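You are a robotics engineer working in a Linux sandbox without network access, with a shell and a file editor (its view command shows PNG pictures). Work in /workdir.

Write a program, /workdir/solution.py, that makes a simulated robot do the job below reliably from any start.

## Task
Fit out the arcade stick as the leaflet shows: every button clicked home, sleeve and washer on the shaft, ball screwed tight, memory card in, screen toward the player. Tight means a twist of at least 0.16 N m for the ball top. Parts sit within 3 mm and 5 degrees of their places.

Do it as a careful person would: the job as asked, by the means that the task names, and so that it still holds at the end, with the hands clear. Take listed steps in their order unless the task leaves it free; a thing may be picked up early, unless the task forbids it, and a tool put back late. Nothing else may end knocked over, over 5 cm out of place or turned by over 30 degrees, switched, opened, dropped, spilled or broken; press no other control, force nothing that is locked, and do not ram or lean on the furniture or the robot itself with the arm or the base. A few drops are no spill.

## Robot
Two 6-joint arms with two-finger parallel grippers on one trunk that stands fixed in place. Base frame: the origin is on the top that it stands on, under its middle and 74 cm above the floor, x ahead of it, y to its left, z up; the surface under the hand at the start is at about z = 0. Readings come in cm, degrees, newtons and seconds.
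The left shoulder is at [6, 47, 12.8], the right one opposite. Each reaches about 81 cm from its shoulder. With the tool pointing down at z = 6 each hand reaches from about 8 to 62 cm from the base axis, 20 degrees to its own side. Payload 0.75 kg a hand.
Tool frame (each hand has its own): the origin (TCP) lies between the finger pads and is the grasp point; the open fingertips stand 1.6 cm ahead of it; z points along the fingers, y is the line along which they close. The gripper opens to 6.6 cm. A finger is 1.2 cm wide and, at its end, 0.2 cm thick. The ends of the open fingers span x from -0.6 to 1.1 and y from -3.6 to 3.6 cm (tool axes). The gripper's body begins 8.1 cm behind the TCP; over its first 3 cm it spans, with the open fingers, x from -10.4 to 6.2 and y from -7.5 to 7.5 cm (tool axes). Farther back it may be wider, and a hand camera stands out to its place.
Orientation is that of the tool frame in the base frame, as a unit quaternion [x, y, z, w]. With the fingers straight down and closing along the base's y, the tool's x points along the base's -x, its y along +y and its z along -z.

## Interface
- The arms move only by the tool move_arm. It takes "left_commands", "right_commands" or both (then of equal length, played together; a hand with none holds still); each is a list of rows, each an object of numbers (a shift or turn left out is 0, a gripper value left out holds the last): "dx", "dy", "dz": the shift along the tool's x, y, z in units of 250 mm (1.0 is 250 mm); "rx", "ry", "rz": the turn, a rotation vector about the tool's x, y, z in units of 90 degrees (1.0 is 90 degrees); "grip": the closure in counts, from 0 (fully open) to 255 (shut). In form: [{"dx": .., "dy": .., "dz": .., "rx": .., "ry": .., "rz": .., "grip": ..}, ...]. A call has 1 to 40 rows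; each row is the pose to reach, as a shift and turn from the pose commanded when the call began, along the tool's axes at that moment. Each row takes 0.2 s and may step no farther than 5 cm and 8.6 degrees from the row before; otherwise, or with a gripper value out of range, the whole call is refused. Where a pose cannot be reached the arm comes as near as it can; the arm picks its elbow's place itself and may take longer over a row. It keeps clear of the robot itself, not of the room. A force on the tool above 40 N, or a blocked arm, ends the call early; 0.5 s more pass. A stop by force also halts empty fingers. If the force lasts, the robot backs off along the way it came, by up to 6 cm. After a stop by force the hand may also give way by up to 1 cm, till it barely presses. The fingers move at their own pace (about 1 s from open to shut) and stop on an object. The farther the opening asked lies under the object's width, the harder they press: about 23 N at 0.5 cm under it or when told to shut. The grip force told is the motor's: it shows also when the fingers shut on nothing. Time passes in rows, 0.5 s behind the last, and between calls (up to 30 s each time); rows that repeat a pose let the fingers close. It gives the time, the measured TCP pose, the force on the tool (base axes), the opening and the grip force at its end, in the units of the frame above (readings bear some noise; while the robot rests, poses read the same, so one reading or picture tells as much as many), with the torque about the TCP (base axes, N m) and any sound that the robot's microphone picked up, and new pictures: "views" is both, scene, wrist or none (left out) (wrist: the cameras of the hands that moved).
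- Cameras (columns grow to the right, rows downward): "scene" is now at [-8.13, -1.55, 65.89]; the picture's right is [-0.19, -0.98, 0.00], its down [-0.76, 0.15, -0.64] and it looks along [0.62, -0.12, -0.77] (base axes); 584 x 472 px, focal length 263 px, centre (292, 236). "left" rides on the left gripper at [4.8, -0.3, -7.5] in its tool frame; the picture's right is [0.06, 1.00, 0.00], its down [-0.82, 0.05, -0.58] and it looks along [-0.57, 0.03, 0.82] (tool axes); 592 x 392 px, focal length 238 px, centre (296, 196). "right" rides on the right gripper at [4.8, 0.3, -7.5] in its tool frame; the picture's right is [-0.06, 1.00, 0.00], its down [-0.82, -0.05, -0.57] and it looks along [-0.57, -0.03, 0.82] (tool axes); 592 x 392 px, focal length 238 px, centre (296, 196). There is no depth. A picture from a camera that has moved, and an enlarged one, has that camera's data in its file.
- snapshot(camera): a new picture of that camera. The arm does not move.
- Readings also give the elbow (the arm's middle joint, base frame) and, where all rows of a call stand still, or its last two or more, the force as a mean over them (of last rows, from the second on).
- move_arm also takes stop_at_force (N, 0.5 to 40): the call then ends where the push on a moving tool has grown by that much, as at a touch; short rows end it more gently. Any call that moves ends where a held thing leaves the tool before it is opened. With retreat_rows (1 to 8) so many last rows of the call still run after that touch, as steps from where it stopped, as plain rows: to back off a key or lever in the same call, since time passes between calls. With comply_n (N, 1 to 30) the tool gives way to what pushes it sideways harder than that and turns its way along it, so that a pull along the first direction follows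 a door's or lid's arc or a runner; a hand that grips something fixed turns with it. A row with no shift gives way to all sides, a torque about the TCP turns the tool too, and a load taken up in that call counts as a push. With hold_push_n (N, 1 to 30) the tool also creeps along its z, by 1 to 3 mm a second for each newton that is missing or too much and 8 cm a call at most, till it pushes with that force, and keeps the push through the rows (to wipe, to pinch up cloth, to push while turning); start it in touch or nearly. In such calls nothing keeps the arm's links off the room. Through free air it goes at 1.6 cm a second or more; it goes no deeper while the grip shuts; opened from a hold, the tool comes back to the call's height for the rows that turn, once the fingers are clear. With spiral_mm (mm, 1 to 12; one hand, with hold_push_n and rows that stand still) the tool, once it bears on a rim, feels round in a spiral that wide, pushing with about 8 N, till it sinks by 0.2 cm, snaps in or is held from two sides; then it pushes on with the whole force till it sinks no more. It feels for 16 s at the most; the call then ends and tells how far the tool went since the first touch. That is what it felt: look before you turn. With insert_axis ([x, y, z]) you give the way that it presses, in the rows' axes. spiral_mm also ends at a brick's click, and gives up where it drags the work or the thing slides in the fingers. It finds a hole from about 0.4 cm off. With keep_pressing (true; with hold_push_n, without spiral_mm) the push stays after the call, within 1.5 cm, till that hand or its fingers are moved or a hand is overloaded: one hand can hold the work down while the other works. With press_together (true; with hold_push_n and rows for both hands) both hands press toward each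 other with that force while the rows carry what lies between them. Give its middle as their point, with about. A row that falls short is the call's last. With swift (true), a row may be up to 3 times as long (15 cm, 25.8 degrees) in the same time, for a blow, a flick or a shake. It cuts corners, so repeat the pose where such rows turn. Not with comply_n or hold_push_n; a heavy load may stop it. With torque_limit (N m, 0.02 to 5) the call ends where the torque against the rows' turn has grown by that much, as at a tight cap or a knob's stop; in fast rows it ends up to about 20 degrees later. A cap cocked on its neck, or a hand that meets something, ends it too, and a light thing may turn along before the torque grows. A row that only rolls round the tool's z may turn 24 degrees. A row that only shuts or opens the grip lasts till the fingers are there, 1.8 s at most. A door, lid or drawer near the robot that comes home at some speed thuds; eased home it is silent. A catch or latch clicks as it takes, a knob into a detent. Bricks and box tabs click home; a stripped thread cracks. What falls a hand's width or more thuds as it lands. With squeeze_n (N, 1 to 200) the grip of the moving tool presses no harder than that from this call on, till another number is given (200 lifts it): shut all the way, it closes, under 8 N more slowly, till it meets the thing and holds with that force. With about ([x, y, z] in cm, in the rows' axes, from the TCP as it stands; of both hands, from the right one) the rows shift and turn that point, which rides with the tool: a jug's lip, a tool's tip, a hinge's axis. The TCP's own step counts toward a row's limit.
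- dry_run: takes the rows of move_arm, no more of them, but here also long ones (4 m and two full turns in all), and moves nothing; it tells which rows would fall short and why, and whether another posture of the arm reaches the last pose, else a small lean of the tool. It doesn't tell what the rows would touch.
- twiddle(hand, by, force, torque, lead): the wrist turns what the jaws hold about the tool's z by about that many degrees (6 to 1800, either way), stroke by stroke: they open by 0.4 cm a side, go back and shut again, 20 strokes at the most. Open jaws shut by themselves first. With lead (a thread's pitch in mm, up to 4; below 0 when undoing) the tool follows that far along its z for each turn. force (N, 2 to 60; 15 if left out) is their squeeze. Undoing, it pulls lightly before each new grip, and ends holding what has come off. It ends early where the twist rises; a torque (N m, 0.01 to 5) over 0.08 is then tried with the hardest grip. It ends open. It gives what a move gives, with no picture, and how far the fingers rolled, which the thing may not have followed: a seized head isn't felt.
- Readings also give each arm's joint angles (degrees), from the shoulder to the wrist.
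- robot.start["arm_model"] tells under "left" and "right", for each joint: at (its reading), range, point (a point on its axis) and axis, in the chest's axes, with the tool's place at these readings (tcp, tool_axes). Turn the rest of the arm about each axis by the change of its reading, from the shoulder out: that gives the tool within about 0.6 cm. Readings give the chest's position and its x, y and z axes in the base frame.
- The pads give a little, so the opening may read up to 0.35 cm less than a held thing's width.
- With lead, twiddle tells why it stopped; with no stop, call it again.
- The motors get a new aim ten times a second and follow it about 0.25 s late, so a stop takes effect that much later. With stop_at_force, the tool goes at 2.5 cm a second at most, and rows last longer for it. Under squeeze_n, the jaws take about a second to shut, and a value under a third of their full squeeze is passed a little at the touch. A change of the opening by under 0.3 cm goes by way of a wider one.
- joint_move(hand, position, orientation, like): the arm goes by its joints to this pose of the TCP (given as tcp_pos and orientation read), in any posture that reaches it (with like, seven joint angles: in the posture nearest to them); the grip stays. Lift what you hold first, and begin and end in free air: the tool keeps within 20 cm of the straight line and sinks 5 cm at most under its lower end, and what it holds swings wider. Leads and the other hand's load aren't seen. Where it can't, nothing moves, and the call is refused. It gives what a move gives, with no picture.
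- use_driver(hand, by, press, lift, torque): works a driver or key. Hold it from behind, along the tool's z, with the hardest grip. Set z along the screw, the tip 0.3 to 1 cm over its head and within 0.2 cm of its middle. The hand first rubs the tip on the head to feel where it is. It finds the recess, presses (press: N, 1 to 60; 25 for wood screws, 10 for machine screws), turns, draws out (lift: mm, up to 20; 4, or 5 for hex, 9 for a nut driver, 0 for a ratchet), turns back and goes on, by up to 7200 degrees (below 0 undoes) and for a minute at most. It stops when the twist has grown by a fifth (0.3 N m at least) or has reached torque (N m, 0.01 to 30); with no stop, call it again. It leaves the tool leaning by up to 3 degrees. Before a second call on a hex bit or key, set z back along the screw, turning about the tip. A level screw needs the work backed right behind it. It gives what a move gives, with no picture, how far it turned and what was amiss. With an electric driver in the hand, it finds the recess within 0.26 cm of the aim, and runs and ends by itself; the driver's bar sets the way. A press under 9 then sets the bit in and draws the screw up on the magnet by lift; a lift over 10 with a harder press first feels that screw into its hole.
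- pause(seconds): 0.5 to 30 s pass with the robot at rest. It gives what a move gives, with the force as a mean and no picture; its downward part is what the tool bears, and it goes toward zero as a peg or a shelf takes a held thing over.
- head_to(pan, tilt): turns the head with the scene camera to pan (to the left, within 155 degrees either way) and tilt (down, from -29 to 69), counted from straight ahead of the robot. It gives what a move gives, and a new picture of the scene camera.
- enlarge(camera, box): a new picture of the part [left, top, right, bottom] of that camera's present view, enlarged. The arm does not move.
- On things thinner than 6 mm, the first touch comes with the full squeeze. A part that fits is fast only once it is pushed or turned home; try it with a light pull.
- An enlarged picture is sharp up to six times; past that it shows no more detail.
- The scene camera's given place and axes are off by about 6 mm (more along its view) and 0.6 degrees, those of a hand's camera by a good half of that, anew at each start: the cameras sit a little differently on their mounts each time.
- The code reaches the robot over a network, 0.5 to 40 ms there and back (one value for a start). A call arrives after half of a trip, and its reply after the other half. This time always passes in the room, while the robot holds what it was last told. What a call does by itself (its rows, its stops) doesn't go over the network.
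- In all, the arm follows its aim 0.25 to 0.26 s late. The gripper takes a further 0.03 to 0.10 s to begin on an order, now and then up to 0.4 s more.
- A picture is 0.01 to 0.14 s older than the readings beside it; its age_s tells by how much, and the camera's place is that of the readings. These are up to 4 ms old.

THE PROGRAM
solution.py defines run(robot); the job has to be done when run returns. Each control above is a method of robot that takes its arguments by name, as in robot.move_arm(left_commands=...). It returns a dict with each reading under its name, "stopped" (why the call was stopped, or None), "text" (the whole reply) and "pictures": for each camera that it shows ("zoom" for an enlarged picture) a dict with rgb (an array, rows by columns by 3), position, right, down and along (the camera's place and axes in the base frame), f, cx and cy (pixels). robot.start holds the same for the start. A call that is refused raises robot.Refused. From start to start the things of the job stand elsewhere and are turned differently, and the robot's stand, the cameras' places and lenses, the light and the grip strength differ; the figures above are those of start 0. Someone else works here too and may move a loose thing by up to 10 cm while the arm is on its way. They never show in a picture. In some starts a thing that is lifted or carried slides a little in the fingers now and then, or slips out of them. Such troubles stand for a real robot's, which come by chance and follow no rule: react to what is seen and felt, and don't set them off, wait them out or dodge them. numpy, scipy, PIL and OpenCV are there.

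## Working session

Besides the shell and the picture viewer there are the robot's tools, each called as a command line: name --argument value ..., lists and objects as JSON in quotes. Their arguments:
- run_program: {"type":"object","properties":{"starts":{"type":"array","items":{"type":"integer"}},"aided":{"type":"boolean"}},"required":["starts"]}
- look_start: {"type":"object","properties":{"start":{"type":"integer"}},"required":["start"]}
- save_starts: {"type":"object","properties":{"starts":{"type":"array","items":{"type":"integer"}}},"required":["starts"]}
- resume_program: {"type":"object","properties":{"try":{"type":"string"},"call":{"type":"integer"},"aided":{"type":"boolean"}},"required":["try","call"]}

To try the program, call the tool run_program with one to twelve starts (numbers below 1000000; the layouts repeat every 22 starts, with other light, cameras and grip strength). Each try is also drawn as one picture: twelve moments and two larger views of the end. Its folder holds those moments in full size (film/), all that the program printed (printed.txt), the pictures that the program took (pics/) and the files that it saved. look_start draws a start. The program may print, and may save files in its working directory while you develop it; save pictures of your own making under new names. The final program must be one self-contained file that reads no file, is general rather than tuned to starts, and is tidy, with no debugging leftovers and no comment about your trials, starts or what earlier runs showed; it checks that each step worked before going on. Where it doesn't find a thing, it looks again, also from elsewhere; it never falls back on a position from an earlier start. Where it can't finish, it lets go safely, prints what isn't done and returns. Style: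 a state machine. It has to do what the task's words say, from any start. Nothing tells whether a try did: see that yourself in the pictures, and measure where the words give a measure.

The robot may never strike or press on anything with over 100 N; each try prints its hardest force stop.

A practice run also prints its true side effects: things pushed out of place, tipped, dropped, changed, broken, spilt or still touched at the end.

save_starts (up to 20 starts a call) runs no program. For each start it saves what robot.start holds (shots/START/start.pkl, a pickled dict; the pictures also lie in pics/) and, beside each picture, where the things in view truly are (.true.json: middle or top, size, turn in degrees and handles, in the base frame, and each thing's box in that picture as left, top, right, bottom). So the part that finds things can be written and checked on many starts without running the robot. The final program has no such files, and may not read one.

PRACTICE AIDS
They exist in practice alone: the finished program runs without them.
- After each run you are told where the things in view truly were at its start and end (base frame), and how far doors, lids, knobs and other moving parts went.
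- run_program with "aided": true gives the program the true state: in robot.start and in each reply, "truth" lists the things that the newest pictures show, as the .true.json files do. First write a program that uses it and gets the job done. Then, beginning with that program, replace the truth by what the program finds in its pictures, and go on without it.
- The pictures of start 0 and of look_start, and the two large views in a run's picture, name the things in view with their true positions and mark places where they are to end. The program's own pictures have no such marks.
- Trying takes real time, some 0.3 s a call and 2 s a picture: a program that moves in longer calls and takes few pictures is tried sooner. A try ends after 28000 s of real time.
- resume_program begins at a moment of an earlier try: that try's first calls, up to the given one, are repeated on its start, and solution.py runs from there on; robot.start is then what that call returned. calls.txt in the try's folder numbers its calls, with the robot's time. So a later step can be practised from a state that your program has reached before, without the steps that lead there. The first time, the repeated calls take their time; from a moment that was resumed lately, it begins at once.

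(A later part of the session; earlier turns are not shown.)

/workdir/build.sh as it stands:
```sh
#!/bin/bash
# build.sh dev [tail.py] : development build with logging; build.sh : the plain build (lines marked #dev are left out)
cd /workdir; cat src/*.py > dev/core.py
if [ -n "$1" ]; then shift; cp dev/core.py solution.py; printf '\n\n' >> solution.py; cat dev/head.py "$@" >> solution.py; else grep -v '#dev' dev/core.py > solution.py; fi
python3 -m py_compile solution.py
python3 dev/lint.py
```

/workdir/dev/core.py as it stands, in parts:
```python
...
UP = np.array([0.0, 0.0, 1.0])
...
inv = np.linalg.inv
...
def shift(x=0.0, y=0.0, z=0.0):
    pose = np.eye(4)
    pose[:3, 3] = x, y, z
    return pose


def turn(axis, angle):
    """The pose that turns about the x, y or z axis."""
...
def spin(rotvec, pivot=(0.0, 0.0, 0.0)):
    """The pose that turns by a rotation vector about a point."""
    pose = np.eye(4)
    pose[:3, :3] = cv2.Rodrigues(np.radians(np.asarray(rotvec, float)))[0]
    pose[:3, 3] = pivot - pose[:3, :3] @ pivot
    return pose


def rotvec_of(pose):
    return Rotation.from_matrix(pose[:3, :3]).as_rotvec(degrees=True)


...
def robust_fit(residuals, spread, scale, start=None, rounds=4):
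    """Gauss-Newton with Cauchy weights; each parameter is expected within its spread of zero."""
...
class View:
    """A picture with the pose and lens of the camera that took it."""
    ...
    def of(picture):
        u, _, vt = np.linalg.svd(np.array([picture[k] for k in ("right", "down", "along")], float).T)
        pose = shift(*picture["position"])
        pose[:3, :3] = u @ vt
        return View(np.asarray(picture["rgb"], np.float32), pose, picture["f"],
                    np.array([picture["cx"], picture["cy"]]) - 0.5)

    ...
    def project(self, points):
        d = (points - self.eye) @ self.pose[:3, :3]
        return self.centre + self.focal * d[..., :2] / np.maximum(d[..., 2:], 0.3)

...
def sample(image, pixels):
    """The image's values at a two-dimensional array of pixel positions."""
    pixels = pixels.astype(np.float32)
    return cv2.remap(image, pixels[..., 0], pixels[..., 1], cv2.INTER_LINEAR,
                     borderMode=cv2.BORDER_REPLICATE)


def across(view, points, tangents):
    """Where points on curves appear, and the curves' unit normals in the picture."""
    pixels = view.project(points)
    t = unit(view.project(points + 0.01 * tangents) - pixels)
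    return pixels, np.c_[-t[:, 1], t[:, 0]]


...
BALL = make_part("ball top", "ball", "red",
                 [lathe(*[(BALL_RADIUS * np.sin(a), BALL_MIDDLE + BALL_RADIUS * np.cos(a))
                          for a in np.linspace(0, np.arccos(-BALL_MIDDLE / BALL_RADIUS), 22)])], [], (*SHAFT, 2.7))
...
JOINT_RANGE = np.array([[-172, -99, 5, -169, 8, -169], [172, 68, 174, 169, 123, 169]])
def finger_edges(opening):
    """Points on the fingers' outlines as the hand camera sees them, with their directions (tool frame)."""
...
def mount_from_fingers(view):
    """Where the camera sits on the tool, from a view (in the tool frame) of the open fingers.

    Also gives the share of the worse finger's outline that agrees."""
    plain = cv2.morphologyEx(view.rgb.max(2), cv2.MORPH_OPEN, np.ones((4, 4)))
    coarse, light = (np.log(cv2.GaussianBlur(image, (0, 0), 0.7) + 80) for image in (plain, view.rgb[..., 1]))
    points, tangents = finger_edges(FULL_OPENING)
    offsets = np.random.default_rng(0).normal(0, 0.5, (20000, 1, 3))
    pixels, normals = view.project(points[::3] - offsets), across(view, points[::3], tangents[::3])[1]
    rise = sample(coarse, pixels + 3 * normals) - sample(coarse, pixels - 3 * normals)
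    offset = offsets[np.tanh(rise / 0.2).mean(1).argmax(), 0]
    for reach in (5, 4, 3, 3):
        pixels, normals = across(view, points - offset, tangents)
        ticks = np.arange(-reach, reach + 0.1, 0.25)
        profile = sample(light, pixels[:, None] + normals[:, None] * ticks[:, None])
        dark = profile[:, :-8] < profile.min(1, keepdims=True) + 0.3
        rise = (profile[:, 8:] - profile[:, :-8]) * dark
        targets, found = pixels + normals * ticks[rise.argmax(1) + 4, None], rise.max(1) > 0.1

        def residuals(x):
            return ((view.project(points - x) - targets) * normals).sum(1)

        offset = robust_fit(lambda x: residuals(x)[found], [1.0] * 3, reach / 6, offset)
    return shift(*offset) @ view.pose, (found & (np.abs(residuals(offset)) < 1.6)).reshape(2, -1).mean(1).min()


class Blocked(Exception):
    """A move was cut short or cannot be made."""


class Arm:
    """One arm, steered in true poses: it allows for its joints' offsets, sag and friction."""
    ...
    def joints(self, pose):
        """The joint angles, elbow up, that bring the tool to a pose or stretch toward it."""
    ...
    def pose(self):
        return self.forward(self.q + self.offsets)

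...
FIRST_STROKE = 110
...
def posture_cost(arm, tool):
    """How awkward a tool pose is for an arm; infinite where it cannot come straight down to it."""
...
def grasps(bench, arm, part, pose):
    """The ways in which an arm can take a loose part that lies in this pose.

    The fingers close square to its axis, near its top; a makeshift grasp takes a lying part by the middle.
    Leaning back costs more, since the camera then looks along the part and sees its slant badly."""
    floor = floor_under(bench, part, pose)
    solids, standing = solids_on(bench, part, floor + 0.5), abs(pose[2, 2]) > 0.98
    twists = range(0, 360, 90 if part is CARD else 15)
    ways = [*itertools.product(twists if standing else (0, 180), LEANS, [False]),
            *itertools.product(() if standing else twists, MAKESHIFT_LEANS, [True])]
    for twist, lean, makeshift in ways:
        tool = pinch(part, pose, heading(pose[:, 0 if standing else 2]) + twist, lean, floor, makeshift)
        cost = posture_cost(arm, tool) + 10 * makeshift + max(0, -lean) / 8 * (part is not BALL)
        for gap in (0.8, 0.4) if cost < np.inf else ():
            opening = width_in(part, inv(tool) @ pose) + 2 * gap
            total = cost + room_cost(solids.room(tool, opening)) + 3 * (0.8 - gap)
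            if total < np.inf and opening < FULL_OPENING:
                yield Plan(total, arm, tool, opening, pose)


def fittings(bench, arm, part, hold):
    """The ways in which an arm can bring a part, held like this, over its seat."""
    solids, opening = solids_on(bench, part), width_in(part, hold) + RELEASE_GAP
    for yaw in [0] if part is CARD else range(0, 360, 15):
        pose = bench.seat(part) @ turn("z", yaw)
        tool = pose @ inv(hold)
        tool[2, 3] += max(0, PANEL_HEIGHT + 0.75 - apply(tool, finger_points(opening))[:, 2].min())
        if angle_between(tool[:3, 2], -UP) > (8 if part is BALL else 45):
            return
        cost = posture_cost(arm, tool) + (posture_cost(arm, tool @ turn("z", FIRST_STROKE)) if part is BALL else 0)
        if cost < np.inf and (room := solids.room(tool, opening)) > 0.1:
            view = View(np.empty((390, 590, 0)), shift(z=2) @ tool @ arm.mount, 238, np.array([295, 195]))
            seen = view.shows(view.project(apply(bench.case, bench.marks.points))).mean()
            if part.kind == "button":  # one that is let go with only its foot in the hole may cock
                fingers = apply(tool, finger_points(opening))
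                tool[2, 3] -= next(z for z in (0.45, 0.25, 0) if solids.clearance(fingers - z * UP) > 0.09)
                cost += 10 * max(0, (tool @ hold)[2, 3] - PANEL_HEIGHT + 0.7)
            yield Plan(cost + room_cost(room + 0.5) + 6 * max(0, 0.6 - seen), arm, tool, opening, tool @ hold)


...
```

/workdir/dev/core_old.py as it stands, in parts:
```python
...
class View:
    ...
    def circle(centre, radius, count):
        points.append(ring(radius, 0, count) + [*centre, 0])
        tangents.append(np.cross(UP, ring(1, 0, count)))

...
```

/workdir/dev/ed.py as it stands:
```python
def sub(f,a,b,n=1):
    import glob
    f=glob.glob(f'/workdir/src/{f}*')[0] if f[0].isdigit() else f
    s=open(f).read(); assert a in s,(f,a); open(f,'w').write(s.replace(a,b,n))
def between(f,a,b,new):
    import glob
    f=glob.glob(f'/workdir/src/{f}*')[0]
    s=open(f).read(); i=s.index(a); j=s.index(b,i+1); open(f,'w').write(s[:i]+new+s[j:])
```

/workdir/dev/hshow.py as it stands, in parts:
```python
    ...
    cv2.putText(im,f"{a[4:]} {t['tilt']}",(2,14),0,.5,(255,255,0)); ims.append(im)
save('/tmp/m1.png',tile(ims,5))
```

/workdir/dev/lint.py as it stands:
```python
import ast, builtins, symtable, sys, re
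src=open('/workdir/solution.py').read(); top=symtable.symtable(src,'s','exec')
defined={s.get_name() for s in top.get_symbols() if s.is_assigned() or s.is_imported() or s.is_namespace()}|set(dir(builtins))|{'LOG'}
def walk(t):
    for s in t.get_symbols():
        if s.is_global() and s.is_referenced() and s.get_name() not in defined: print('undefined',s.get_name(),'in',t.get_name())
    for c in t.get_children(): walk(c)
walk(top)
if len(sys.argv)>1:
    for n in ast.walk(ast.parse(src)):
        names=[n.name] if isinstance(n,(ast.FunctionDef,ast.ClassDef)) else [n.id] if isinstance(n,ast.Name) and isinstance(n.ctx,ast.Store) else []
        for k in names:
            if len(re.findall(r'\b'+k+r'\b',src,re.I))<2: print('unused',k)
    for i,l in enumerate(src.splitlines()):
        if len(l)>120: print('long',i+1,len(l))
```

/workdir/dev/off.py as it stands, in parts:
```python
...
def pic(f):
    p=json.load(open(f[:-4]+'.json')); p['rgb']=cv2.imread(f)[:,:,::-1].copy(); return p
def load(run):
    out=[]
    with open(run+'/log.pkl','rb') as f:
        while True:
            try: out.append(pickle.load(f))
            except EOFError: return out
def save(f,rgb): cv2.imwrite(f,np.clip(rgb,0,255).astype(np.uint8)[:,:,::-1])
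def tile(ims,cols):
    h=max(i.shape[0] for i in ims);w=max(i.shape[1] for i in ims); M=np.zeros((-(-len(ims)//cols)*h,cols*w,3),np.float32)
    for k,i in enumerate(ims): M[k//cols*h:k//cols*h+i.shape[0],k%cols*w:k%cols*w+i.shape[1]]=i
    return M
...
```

```bash
cd /workdir; head -32 runs/056_start113/calls.txt; ls runs/056_start113/pics/*.png | head -24; cat > /tmp/a.py <<'E'
from off import *
F=sorted(glob.glob('runs/056_start113/pics/*right.png'))[:7]+['runs/056_start113/pics/003_scene.png']
print(F)
save('/tmp/m0.png',tile([pic(f)['rgb'] for f in F],3))
E
rm -f /tmp/m?.png; ./py /tmp/a.py
```

```text
1 1.1 s joint_move
2 2.2 s joint_move
3 3.3 s head_to
4 3.3 s enlarge
5 3.4 s enlarge
6 3.4 s enlarge
7 3.4 s enlarge
8 17.5 s move_arm
9 17.5 s snapshot
10 21.1 s move_arm
11 21.1 s snapshot
12 24.7 s move_arm
13 24.7 s snapshot
14 31.6 s move_arm
15 32.5 s joint_move
16 33.7 s head_to
17 33.7 s enlarge
18 33.7 s enlarge
19 33.7 s enlarge
20 33.7 s enlarge
21 46.4 s move_arm
22 46.4 s snapshot
23 49.5 s move_arm
24 49.6 s snapshot
25 52.8 s move_arm
26 52.8 s snapshot
27 59.4 s move_arm
28 60.3 s joint_move
29 61.6 s head_to
30 61.6 s enlarge
31 61.6 s enlarge
32 61.6 s enlarge
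runs/056_start113/pics/000_left.png
runs/056_start113/pics/000_right.png
runs/056_start113/pics/000_scene.png
runs/056_start113/pics/003_scene.png
runs/056_start113/pics/004_zoom.png
runs/056_start113/pics/005_zoom.png
runs/056_start113/pics/006_zoom.png
runs/056_start113/pics/007_zoom.png
runs/056_start113/pics/010_right.png
runs/056_start113/pics/012_right.png
runs/056_start113/pics/015_right.png
runs/056_start113/pics/019_scene.png
runs/056_start113/pics/020_zoom.png
runs/056_start113/pics/021_zoom.png
runs/056_start113/pics/022_zoom.png
runs/056_start113/pics/023_zoom.png
runs/056_start113/pics/026_right.png
runs/056_start113/pics/028_right.png
runs/056_start113/pics/031_right.png
runs/056_start113/pics/035_scene.png
runs/056_start113/pics/036_zoom.png
runs/056_start113/pics/037_zoom.png
runs/056_start113/pics/038_zoom.png
runs/056_start113/pics/039_zoom.png
['runs/056_start113/pics/000_right.png', 'runs/056_start113/pics/010_right.png', 'runs/056_start113/pics/012_right.png', 'runs/056_start113/pics/015_right.png', 'runs/056_start113/pics/026_right.png', 'runs/056_start113/pics/028_right.png', 'runs/056_start113/pics/031_right.png', 'runs/056_start113/pics/003_scene.png']
```

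View /tmp/m0.png

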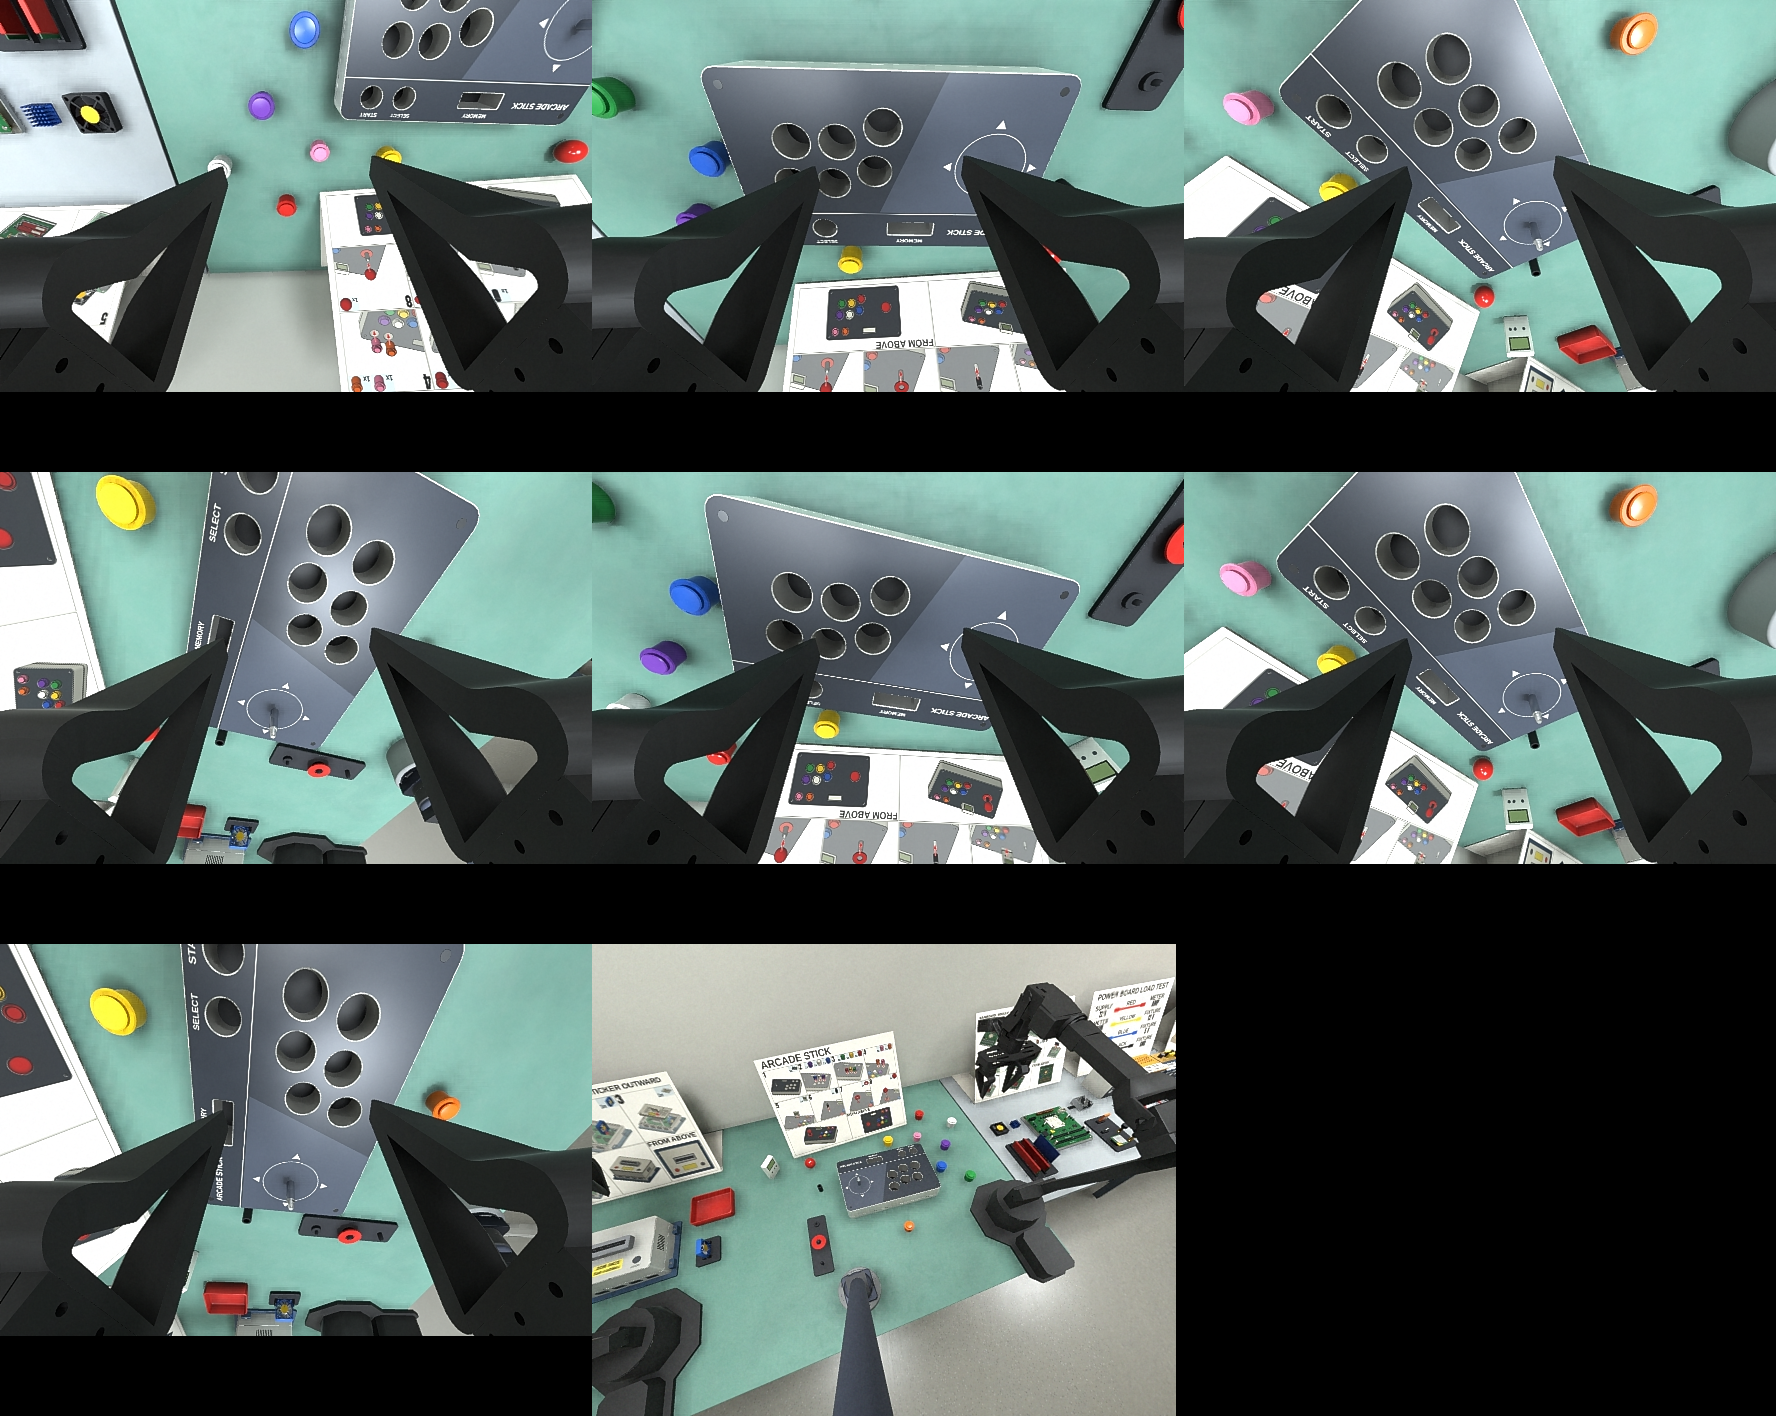

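```bash
cd /workdir && sed -n 40,80p dev/off.py; ls dev; cat > /tmp/a.py <<'E'
from off import *
R='runs/056_start113/pics/'
P0=pic(R+'000_right.png'); print({k:v for k,v in P0.items() if k!='rgb'})
S=pickle.load(open(sorted(glob.glob('shots/*/start.pkl'))[0],'rb'))
class Rb: start=S
A=Arm(Rb,'right')
ims=[]
for fs in (('010','012','015'),('026','028','031')):
    ps=[pic(R+f+'_right.png') for f in fs]
    lightest=np.max([View.of(p).rgb for p in ps]+[P0['rgb']],0)
    v=replace(View.of(ps[0]),rgb=lightest,pose=A.given_mount)
    m,share=mount_from_fingers(v); print(m[:3,3]-A.given_mount[:3,3],share)
    im=cv2.resize(lightest,None,fx=4,fy=4,interpolation=cv2.INTER_CUBIC); v.pose=m
    for q in v.project(finger_edges(6.6)[0]): cv2.circle(im,tuple(np.round(q*4+1.5).astype(int)),2,(255,0,0),-1)
    ims.append(im[560:1100,400:2000])
save('/tmp/m1.png',tile(ims,1))
E
./py /tmp/a.py
```

```text
    return im
def moves(run):
    last={}
    for n,name,kw,r in load(run):
        for t in r.get('truth',[]):
            k=t['name']
            if k=='leaflet' or 'centre' not in t: continue
            x=np.r_[t['centre'],t.get('tilt',0)/30]
            if k in last and np.abs(x-last[k][1]).max()>0.15: print(' ',k,last[k][0],'->',n,last[k][1][:3],x[:3],t.get('tilt'))
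            last[k]=(n,x)
def states(run):
    S=[]
    with open(f'runs/{run}/states.pkl','rb') as f:
        try:
            while True: S.append(pickle.load(f))
        except EOFError: return S
core.P=lambda T: np.r_[T[:3,3],swing(UP*np.sign(T[2,2]),T[:3,2])[:2]]; P=core.P; core.tru=lambda *a:''
def world(run,n,S=None):
    """bench and arms as known when the state containing call n began"""
    s=[x for x in (S or states(run)) if x['n']<n][-1]; b=Bench(); arms={}
    b.case,b.leaflet,b.holder=s['case'],s['leaflet'],s['holder']; b.loose={PARTS[k]:T for k,T in s['loose'].items()}; b.fitted=[PARTS[k] for k in s['fitted']]; b.cover(*[PARTS[s['part']]]*(s['state'] in('PRESS','CHECK')))
    for side,d in s['arms'].items(): a=arms[side]=Arm.__new__(Arm); a.side=side; a.__dict__.update(d)
    return s,b,arms
def handview(run,n,S=None):
    s,b,arms=world(run,n,S); f=glob.glob(f'runs/{run}/my/{n:04d}_*.png')[0]; A=arms.get(f.split('_')[-1][:-4],arms[s['side']]); v=A.view_of(pic(f))
    if A.balance is not None: v.rgb*=A.balance
    return v,b,A,s
def drawcase(v,case,marks,im=None,k=2):
    im=cv2.resize((v.rgb/255).clip(0,1)**.75*255,None,fx=k,fy=k) if im is None else im
    found,t,_=marks.match(replace(v,rgb=cv2.GaussianBlur(v.rgb,(0,0),.6)),case,2)
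    for q,f in zip(v.project(apply(case,marks.points)),found): cv2.circle(im,tuple(np.round((q+.5)*k-.5).astype(int)),1,(0,255,0) if f else (255,0,255),-1)
    return im
class Replay:
    """a robot that gives back the logged pictures from call n on"""
    def __init__(s,run,n): s.run,s.n=run,n-1
    def __getattr__(s,name):
        def call(**kw):
            s.n+=1; return {'pictures':{f.split('_')[-1][:-4]:pic(f) for f in glob.glob(f'runs/{s.run}/my/{s.n:04d}_*.png')}}
        return call
def truth_at(L,n,name):
    for m,_,_,r in L[:n+1][::-1]:
__pycache__
bundle.py
bundle2.py
calls.py
chk_all.py
chk_calib.py
chk_case.py
chk_case2.py
chk_held.py
chk_hole.py
chk_lag.py
chk_mount.py
chk_plan.py
chk_rec.py
chk_screen.py
chk_screw.py
chk_seat.py
chk_shots.py
chk_survey.py
core.py
core_old.py
drop.py
ed.py
fingerfit.py
head.py
heldshow.py
hshow.py
jumps.py
lag2.py
lagfit.py
lastpic.py
lib0.py
lint.py
mk_sv.py
off.py
profilefit.py
reheld.py
surveys.pkl
sv.py
svall.py
svshow.py
t1.py
t10.py
t11.py
t12.py
t2.py
t3.py
t4.py
t5.py
t6.py
t7.py
t8.py
t9.py
vis0.py
x0.py
{'position': [27.81, -36.61, 33.04], 'right': [0.0577, 0.9983, -0.004], 'down': [0.8207, -0.0451, 0.5695], 'along': [0.5684, -0.0361, -0.8219], 'f': 237.5, 'cx': 296.0, 'cy': 196.0, 'age_s': 0.049}
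[ 0.76 -0.14 -0.6 ] 0.581081081081081
[ 0.76 -0.13 -0.6 ] 0.581081081081081
```

View /tmp/m1.png

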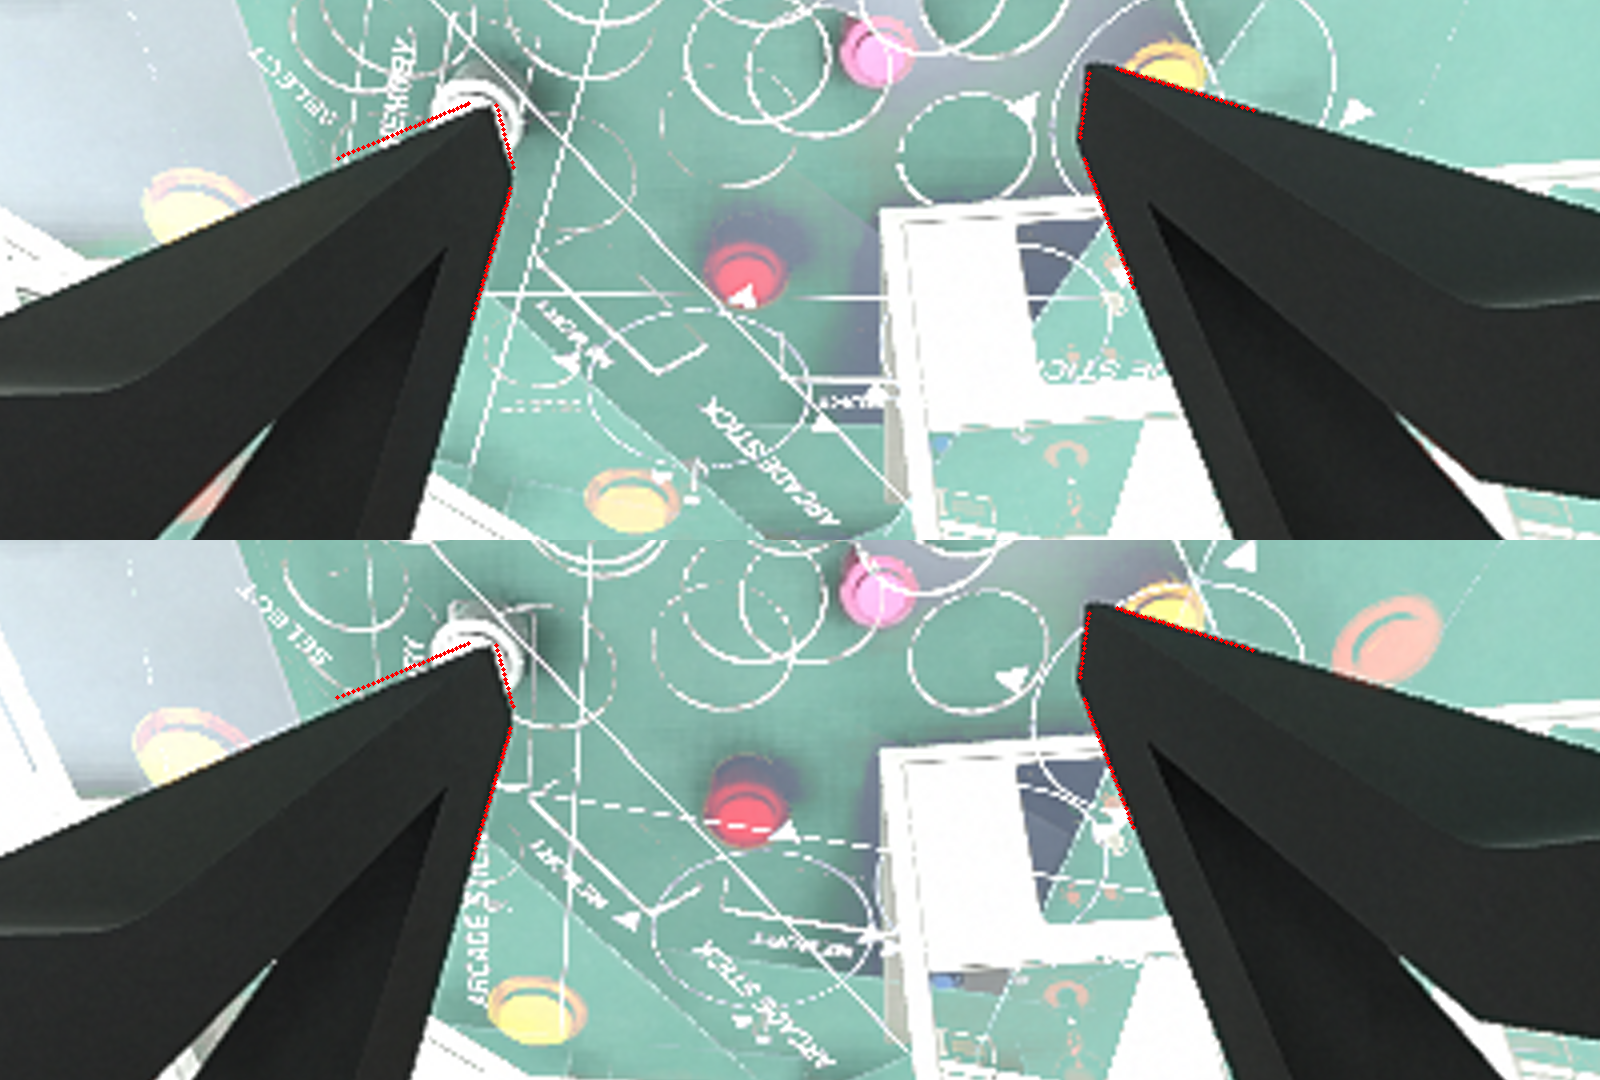

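```bash
cd /workdir && cat dev/chk_mount.py; cat dev/chk_calib.py; grep -n "def robust_fit" -A22 src/10_geom.py; grep -n "def spin" -A8 src/10_geom.py; grep -n "def across" -A8 src/*.py; ls -d runs/0[345]*| wc -l
```

```text
from off import *
import re
core.note=lambda *a:None
def cases(pats):
  for a in pats:
    for r in sorted(glob.glob(f'runs/{a}*')):
        run=os.path.basename(r); N=open(r+'/notes.txt').read()
        for n,side in re.findall(r'(\d+) calib (\w+)',N):
            n=int(n); fs=[f for k in range(n-4,n+1) for f in glob.glob(f'{r}/my/{k:04d}_{side}.png')]
            s,b,arms=world(run,n); v=View.of(pic(fs[0])); v.pose=arms[side].given_mount; st=np.array([pic(f)['rgb'] for f in fs]).astype(np.float32); v.rgb=np.maximum(st.max(0),pic(f'{r}/my/0000_{side}.png')['rgb']).astype(np.float32)
            ys=[x['hold'] for x in states(run) if x['state']=='INSERT' and x['side']==side and 'button' in x['part']]
            yield run,side,v,st,np.median([apply(h,[0,0,2.3])[1] for h in ys]) if ys else np.nan
if __name__=='__main__':
  ims=[]
  for run,side,v,st,y in cases(sys.argv[1:]):
    m,sh=mount_from_fingers(v); print(run,side,(m-v.pose)[:3,3],round(sh,2),round(y,2))
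    im=cv2.resize((v.rgb/255)**.6*255,None,fx=2,fy=2); w=replace(v,pose=m)
    for q in w.project(finger_edges(6.6)[0][::2]): cv2.circle(im,tuple(np.round(q*2+.5).astype(int)),1,(255,255,0),-1)
    im=im[240:440,330:850].copy(); cv2.putText(im,run+side,(2,14),0,.5,(255,255,0)); ims.append(im)
  save('/tmp/m1.png',tile(ims,3))
from off import *
for run in sys.argv[1:]:
  S=states(run); L={n:r for n,_,_,r in load('runs/'+run)}
  for s in [s for s in S if s['state']=='CALIBRATE'][:4]:
    fs=[f for f in sorted(glob.glob(f"runs/{run}/my/*{s['side']}.png")) if int(os.path.basename(f)[:4])>s['n']][:3]
    _,b,arms=world(run,s['n']+1,S); A=arms[s['side']]; A.sounds=''; shots=[]
    for f in fs: A.read(L[int(os.path.basename(f)[:4])-1]); shots.append((A.q,pic(f)))
    print(run,Eyes(None,b).calibrate(A,shots))
89:def robust_fit(residuals, spread, scale, start=None, rounds=4):
90-    """Gauss-Newton with Cauchy weights; each parameter is expected within its spread of zero."""
91-    spread = np.asarray(spread, float)
92-    x = np.zeros(len(spread)) if start is None else start
93-    for _ in range(rounds):
94-        r = residuals(x)
95-        slope = np.array([(residuals(x + d) - r) / 1e-3 for d in np.eye(len(x)) * 1e-3])
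96-        weighted = slope / (scale ** 2 + r ** 2)
97-        x = x - np.linalg.solve(weighted @ slope.T + np.diag(spread ** -2.0),
98-                                weighted @ r + x / spread ** 2)
99-    return x
100-
101-
102-@dataclass
103-class View:
104-    """A picture with the pose and lens of the camera that took it."""
105-    rgb: np.ndarray
106-    pose: np.ndarray
107-    focal: float
108-    centre: np.ndarray
109-
110-    @staticmethod
111-    def of(picture):
46:def spin(rotvec, pivot=(0.0, 0.0, 0.0)):
47-    """The pose that turns by a rotation vector about a point."""
48-    pose = np.eye(4)
49-    pose[:3, :3] = cv2.Rodrigues(np.radians(np.asarray(rotvec, float)))[0]
50-    pose[:3, 3] = pivot - pose[:3, :3] @ pivot
51-    return pose
52-
53-
54-def rotvec_of(pose):
src/10_geom.py:152:def across(view, points, tangents):
src/10_geom.py-153-    """Where points on curves appear, and the curves' unit normals in the picture."""
src/10_geom.py-154-    pixels = view.project(points)
src/10_geom.py-155-    t = unit(view.project(points + 0.01 * tangents) - pixels)
src/10_geom.py-156-    return pixels, np.c_[-t[:, 1], t[:, 0]]
src/10_geom.py-157-
src/10_geom.py-158-
src/10_geom.py-159-def stitched(whole, tiles):
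src/10_geom.py-160-    """One large view, made of a picture and enlarged parts of it."""
115
```

```bash
cd /workdir && cat > dev/chk_mount2.py <<'E'
from off import *
S=pickle.load(open(sorted(glob.glob('shots/*/start.pkl'))[0],'rb'))
class Rb: start=S
ARM={s:Arm(Rb,s) for s in('left','right')}
def cases():
    for r in sorted(sum((glob.glob(f'runs/{p}_*') for p in ('041','044','048','055','056','057','058','059','06?')),[])):
        for side in ARM:
            fs=sorted(glob.glob(f'{r}/pics/*_{side}.png'))[:4]
            if len(fs)<4: fs=sorted(glob.glob(f'{r}/my/*_{side}.png'))[:4]
            if len(fs)<4: continue
            ps=[pic(f) for f in fs]
            yield r[5:]+side[0],replace(View.of(ps[1]),rgb=np.max([p['rgb'] for p in ps],0).astype('f4'),pose=ARM[side].given_mount)
def fit6(view,spread):
    m0,sh0=mount_from_fingers(view)
    light=np.log(cv2.GaussianBlur(view.rgb[...,1],(0,0),0.7)+80)
    points,tangents=finger_edges(6.6); x=np.r_[(m0-view.pose)[:3,3],0,0,0]
    mv=lambda x: replace(view,pose=shift(*x[:3])@spin(x[3:],UP)@view.pose)
    for reach in (5,4,3,3):
        pixels,normals=across(mv(x),points,tangents)
        ticks=np.arange(-reach,reach+.1,.25)
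        profile=sample(light,pixels[:,None]+normals[:,None]*ticks[:,None])
        dark=profile[:,:-8]<profile.min(1,keepdims=True)+.3
        rise=(profile[:,8:]-profile[:,:-8])*dark
        targets,found=pixels+normals*ticks[rise.argmax(1)+4,None],rise.max(1)>.1
        res=lambda x:((mv(x).project(points)-targets)*normals).sum(1)
        x=robust_fit(lambda x:res(x)[found],[1.]*3+spread,reach/6,x)
    r=res(x)
    return x,(found&(abs(r)<1.6)).reshape(2,-1).mean(1).min(),np.abs(r[found]).clip(0,3).mean()
if __name__=='__main__':
  O=[]
  for name,v in cases():
    a,b,c=fit6(v,[1e-3]*3),fit6(v,[1e-3,1e-3,1]),fit6(v,[1,1,1])
    O.append(np.r_[a[1:],b[1:],c[1:],b[0],c[0]])
    if a[1]<.9 or a[2]>.6: print(name,O[-1])
  O=np.array(O); print(len(O)); print(np.percentile(O,[0,5,50,95,100],axis=0)); print(O.std(0))
E
./py dev/chk_mount2.py
```

```text
048_start21l [ 0.74  0.54  1.    0.24  1.    0.24 -0.29 -0.18  0.2  -0.   -0.   -0.6  -0.29 -0.18  0.2  -0.04 -0.23 -0.63]
055_start35l [ 0.7   0.58  0.99  0.23  1.    0.22 -0.27 -0.15 -0.1  -0.   -0.   -0.73 -0.27 -0.15 -0.1  -0.12 -0.18 -0.78]
055_start36r [ 0.85  0.51  1.    0.27  1.    0.27  0.44 -0.12 -0.22 -0.   -0.    0.67  0.44 -0.12 -0.23 -0.01 -0.25  0.66]
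056_start113r [ 0.57  0.71  1.    0.2   1.    0.2   0.78 -0.08 -0.54 -0.    0.    1.08  0.78 -0.09 -0.54 -0.26  0.01  0.94]
91
[[ 0.57  0.19  0.95  0.17  0.95  0.17 -0.68 -0.66 -0.87 -0.   -0.   -0.73 -0.68 -0.66 -0.88 -0.88 -0.62 -0.79]
 [ 0.92  0.21  0.99  0.19  0.99  0.19 -0.43 -0.4  -0.71 -0.   -0.   -0.35 -0.43 -0.4  -0.71 -0.51 -0.47 -0.41]
 [ 1.    0.28  1.    0.23  1.    0.23 -0.01 -0.06 -0.09  0.   -0.    0.06 -0.01 -0.06 -0.08  0.03 -0.19  0.07]
 [ 1.    0.51  1.    0.31  1.    0.3   0.49  0.27  0.47  0.    0.    0.49  0.49  0.28  0.47  0.47  0.19  0.49]
 [ 1.    0.71  1.    0.36  1.    0.34  0.87  0.39  0.67  0.    0.    1.08  0.87  0.39  0.67  0.65  0.29  0.94]]
[0.06 0.09 0.01 0.04 0.01 0.04 0.31 0.21 0.35 0.   0.   0.28 0.31 0.21 0.35 0.31 0.2  0.3 ]
```

```bash
cd /workdir && cat > /tmp/e.py <<'E'
from ed import *
between('40','    offset = offsets[np.tanh','class Blocked','''    x = np.r_[offsets[np.tanh(rise / 0.2).mean(1).argmax(), 0], 0]

    def moved(x):
        return replace(view, pose=shift(*x[:3]) @ turn("z", x[3]) @ view.pose)

    for reach in (5, 4, 3, 3):
        pixels, normals = across(moved(x), points, tangents)
        ticks = np.arange(-reach, reach + 0.1, 0.25)
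        profile = sample(light, pixels[:, None] + normals[:, None] * ticks[:, None])
        dark = profile[:, :-8] < profile.min(1, keepdims=True) + 0.3
        rise = (profile[:, 8:] - profile[:, :-8]) * dark
        targets, found = pixels + normals * ticks[rise.argmax(1) + 4, None], rise.max(1) > 0.1

        def residuals(x):
            return ((moved(x).project(points) - targets) * normals).sum(1)

        x = robust_fit(lambda x: residuals(x)[found], [1.0] * 4, reach / 6, x)
    return moved(x).pose, (found & (np.abs(residuals(x)) < 1.6)).reshape(2, -1).mean(1).min()


''')
E
./py /tmp/e.py; ./build.sh dev; cat > /tmp/a.py <<'E'
from chk_mount2 import *
O=[]
for name,v in cases():
    m,sh=mount_from_fingers(v); O.append(np.r_[sh,(m-v.pose)[:3,3],rotvec_of(m@inv(v.pose))[2]])
print(len(O),np.percentile(O,[0,5,50,95,100],axis=0),sep='\n')
E
./py /tmp/a.py; awk 'NR>=395 && NR<=480{printf "%s:%s:%s  ",$1,$2,$4}' runs/056_start139/calls.txt; ls runs/056_start139/pics/*.png | tail -3
```

```text
91
[[ 0.95 -0.68 -0.66 -0.88 -0.72]
 [ 0.99 -0.43 -0.38 -0.71 -0.35]
 [ 1.   -0.01 -0.05 -0.08  0.07]
 [ 1.    0.49  0.26  0.47  0.5 ]
 [ 1.    0.87  0.39  0.67  1.09]]
395:555.2:move_arm  396:563.4:move_arm  397:564.9:move_arm  398:564.9:snapshot  399:565.3:enlarge  400:566.7:move_arm  401:568.0:move_arm  402:568.0:snapshot  403:569.3:move_arm  404:571.4:move_arm  405:572.3:move_arm  406:572.4:snapshot  407:576.3:move_arm  408:576.3:snapshot  409:576.5:enlarge  410:579.2:move_arm  411:579.2:snapshot  412:581.9:move_arm  413:581.9:snapshot  414:583.8:move_arm  415:584.5:move_arm  416:585.2:move_arm  417:586.0:move_arm  418:586.7:move_arm  419:589.2:move_arm  420:590.6:move_arm  421:592.5:move_arm  422:592.5:snapshot  423:596.4:move_arm  424:596.4:snapshot  425:598.4:move_arm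  426:598.4:snapshot  427:598.8:enlarge  428:600.4:move_arm  429:601.1:move_arm  430:601.8:move_arm  431:604.1:move_arm  432:605.6:move_arm  433:613.8:move_arm  434:615.1:move_arm  435:616.6:move_arm  436:624.7:move_arm  437:626.0:move_arm  438:627.4:move_arm  439:635.5:move_arm  440:636.8:move_arm  441:644.4:move_arm  442:644.4:snapshot  443:646.2:move_arm  444:646.2:snapshot  445:646.6:enlarge  446:648.2:move_arm  447:649.0:move_arm  448:649.7:move_arm  449:650.4:move_arm  450:651.1:move_arm  451:651.8:move_arm  452:654.1:move_arm  453:655.0:joint_move  454:655.0:snapshot  455:662.6:move_arm  456:662.6:snapshot  457:664.6:move_arm  458:664.6:snapshot  459:665.0:enlarge  460:666.6:move_arm  461:667.3:move_arm  462:669.6:move_arm  463:671.1:move_arm  464:679.3:move_arm  465:680.6:move_arm  466:682.1:move_arm  467:690.2:move_arm  468:691.6:move_arm  469:693.1:move_arm  470:701.2:move_arm  471:702.5:move_arm  472:706.9:move_arm  473:706.9:snapshot  474:708.2:move_arm  475:711.0:move_arm  476:711.0:snapshot  477:712.5:move_arm  478:714.9:move_arm  479:716.0:move_arm  480:718.3:move_arm  runs/056_start139/pics/596_left.png
runs/056_start139/pics/618_left.png
runs/056_start139/pics/635_left.png
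```

View /workdir/runs/056_start139/film.png

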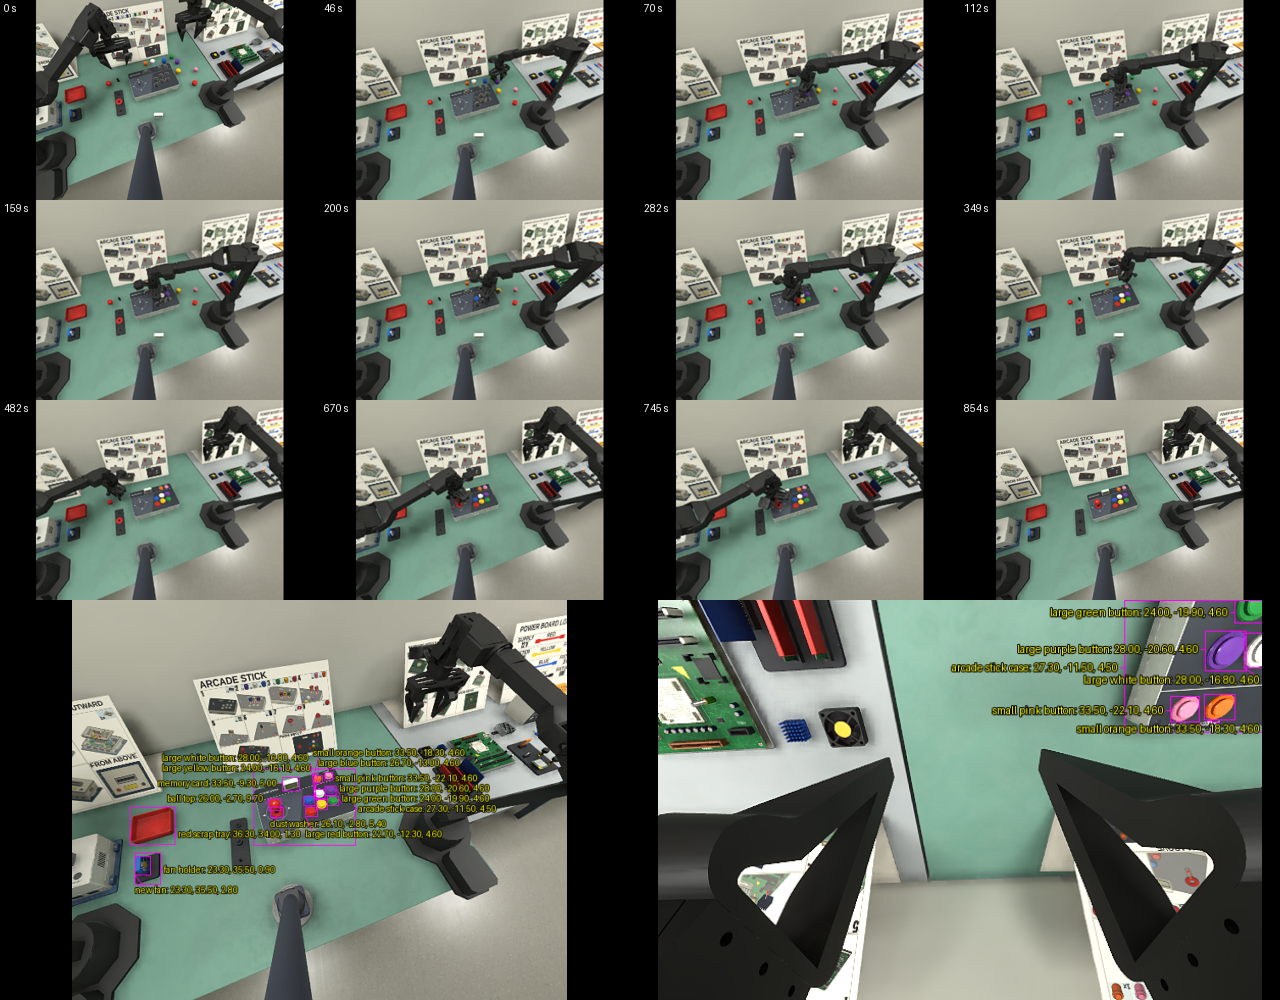

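```bash
cd /workdir && cat > /tmp/a.py <<'E'
from chk_mount2 import *
A=ARM['left']
for f in sorted(glob.glob('runs/056_start139/pics/*left.png'))[-17:-6]:
    print(f[-12:],A.joints(View.of(pic(f)).pose@inv(A.given_mount)))
E
./py /tmp/a.py
cat > /tmp/e.py <<'E'
from ed import *
sub('50','''        cost = posture_cost(arm, tool) + (posture_cost(arm, tool @ turn("z", FIRST_STROKE)) if part is BALL else 0)
''','''        cost = posture_cost(arm, tool)
        if part is BALL:
            can_turn = arm.joints(tool)[5] + FIRST_STROKE < JOINT_RANGE[1, 5]
            cost += posture_cost(arm, tool @ turn("z", FIRST_STROKE)) if can_turn else np.inf
''')
E
./py /tmp/e.py; ./build.sh dev
```

```text
468_left.png [-70.69  44.95  39.32   4.4   93.51  -7.76]
470_left.png [-70.61  45.02  42.63   4.45  90.3   -7.38]
488_left.png [-70.42  44.78  40.03   4.04  92.71 112.67]
490_left.png [-70.31  43.49  45.03   3.8   89.02 112.7 ]
501_left.png [-70.45  45.53  38.36   4.03  96.57 112.72]
503_left.png [-70.44  44.8   39.01   3.96  94.04  -7.56]
505_left.png [-70.63  41.25  49.13   4.19  87.34  -7.57]
522_left.png [-70.54  41.34  49.69   4.27  86.43 102.36]
525_left.png [ -70.61   41.6    48.87    4.22   86.89 -149.2 ]
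533_left.png [ -70.29   41.46   48.56    3.75   87.77 -149.22]
548_left.png [ -70.59   41.15   51.29    4.06   86.65 -149.4 ]
```

run_program --starts '[113,139]'

```text
start 113: the program ran to its end; ended at 832 s after 592 calls; force stops 0; side effects: none; picture: runs/057_start113/film.png
truly, at the start (base frame, cm): arcade stick case middle [27.4, -16.9, 4.5], turned -93.0 degrees; shaft sleeve middle [31.9, 3.3, 1.3], turned -131.0 degrees; dust washer middle [15.2, 7.1, 1.9], turned -94.0 degrees; memory card middle [43.2, 16.1, 3.3], turned -34.0 degrees; large red button middle [50.7, -38.3, 1.5], turned 165.0 degrees; large yellow button middle [42.5, -22.8, 1.5], turned 5.0 degrees; large green button middle [20.2, -42.3, 1.5], turned 80.0 degrees; large blue button middle [26.5, -35.3, 1.5], turned 112.0 degrees; large white button middle [43.2, -48.0, 1.5], turned 18.0 degrees; large purple button middle [34.4, -40.8, 1.5], turned 163.0 degrees; small orange button middle [11.2, -17.5, 1.5], turned 4.0 degrees; small pink button middle [40.9, -33.2, 1.5], turned -64.0 degrees; ball top middle [42.2, 4.4, 1.6], turned 15.0 degrees; leaflet middle [59.2, 53.0, 13.3], turned -90.0 degrees; red scrap tray middle [36.3, 34.0, 1.3], turned -90.0 degrees; new fan middle [23.3, 35.5, 2.8], turned -90.0 degrees
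truly, at the end (base frame, cm): arcade stick case middle [27.2, -17.0, 4.5], turned -93.0 degrees; shaft sleeve middle [26.4, -8.2, 6.6], turned -105.0 degrees; dust washer middle [26.5, -8.1, 5.4], turned -153.0 degrees; memory card middle [33.5, -15.1, 5.0], turned -93.0 degrees; large red button middle [22.6, -17.6, 4.6], turned -36.0 degrees; large yellow button middle [23.7, -21.5, 4.6], turned 6.0 degrees; large green button middle [23.6, -25.3, 4.6], turned 108.0 degrees; large blue button middle [26.6, -18.5, 4.6], turned 105.0 degrees; large white button middle [27.7, -22.4, 4.6], turned 76.0 degrees; large purple button middle [27.5, -26.2, 4.6], turned -172.0 degrees; small orange button middle [33.1, -24.1, 4.6], turned -34.0 degrees; small pink button middle [33.0, -27.9, 4.6], turned -58.0 degrees; ball top middle [26.4, -8.2, 9.7], turned 123.0 degrees; new fan middle [23.3, 35.5, 2.8], turned -90.0 degrees; fan holder middle [23.3, 35.5, 0.9], turned -90.0 degrees; red scrap tray middle [36.3, 34.0, 1.3], turned -90.0 degrees
The arcade stick is fitted out.

start 139: the program ran to its end; ended at 803 s after 571 calls; force stops 0; side effects: none; picture: runs/057_start139/film.png
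truly, at the start (base frame, cm): arcade stick case middle [27.9, -13.2, 4.5], turned -91.0 degrees; shaft sleeve middle [37.6, 7.7, 1.3], turned 62.0 degrees; dust washer middle [22.1, 10.2, 1.9], turned -95.0 degrees; memory card middle [5.6, -8.4, 3.3], turned -109.0 degrees; large red button middle [18.3, -37.8, 1.5], turned 8.0 degrees; large yellow button middle [30.6, -31.8, 1.5], turned 65.0 degrees; large green button middle [44.0, -32.6, 1.5], turned -87.0 degrees; large blue button middle [42.3, -26.1, 1.5], turned -7.0 degrees; large white button middle [44.2, -18.2, 1.5], turned 87.0 degrees; large purple button middle [38.3, -34.6, 1.5], turned -1.0 degrees; small orange button middle [44.3, -13.1, 1.5], turned 111.0 degrees; small pink button middle [27.7, -43.5, 1.5], turned 45.0 degrees; ball top middle [36.9, 13.8, 1.6], turned 12.0 degrees; peg holder middle [22.1, 10.2, 1.2], turned -95.0 degrees; leaflet middle [58.7, -11.0, 13.3], turned -92.0 degrees; new fan middle [23.3, 35.5, 2.8], turned -90.0 degrees
truly, at the end (base frame, cm): arcade stick case middle [27.7, -12.6, 4.5], turned -90.0 degrees; shaft sleeve middle [26.5, -3.8, 6.6], turned -8.0 degrees; dust washer middle [26.5, -3.8, 5.4], turned -97.0 degrees; memory card middle [33.9, -10.4, 5.0], turned -91.0 degrees; large red button middle [23.0, -13.3, 4.6], turned 10.0 degrees; large yellow button middle [24.3, -17.2, 4.6], turned 33.0 degrees; large green button middle [24.3, -20.9, 4.6], turned -101.0 degrees; large blue button middle [27.0, -14.1, 4.6], turned 36.0 degrees; large white button middle [28.3, -17.9, 4.6], turned 100.0 degrees; large purple button middle [28.3, -21.7, 4.6], turned 27.0 degrees; small orange button middle [33.8, -19.4, 4.6], turned 108.0 degrees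; small pink button middle [33.8, -23.2, 4.6], turned 80.0 degrees; ball top middle [26.5, -3.8, 9.7], turned 27.0 degrees; new fan middle [23.3, 35.5, 2.8], turned -90.0 degrees; red scrap tray middle [36.3, 34.0, 1.3], turned -90.0 degrees; fan holder middle [23.3, 35.5, 0.9], turned -90.0 degrees
The arcade stick is fitted out.
```

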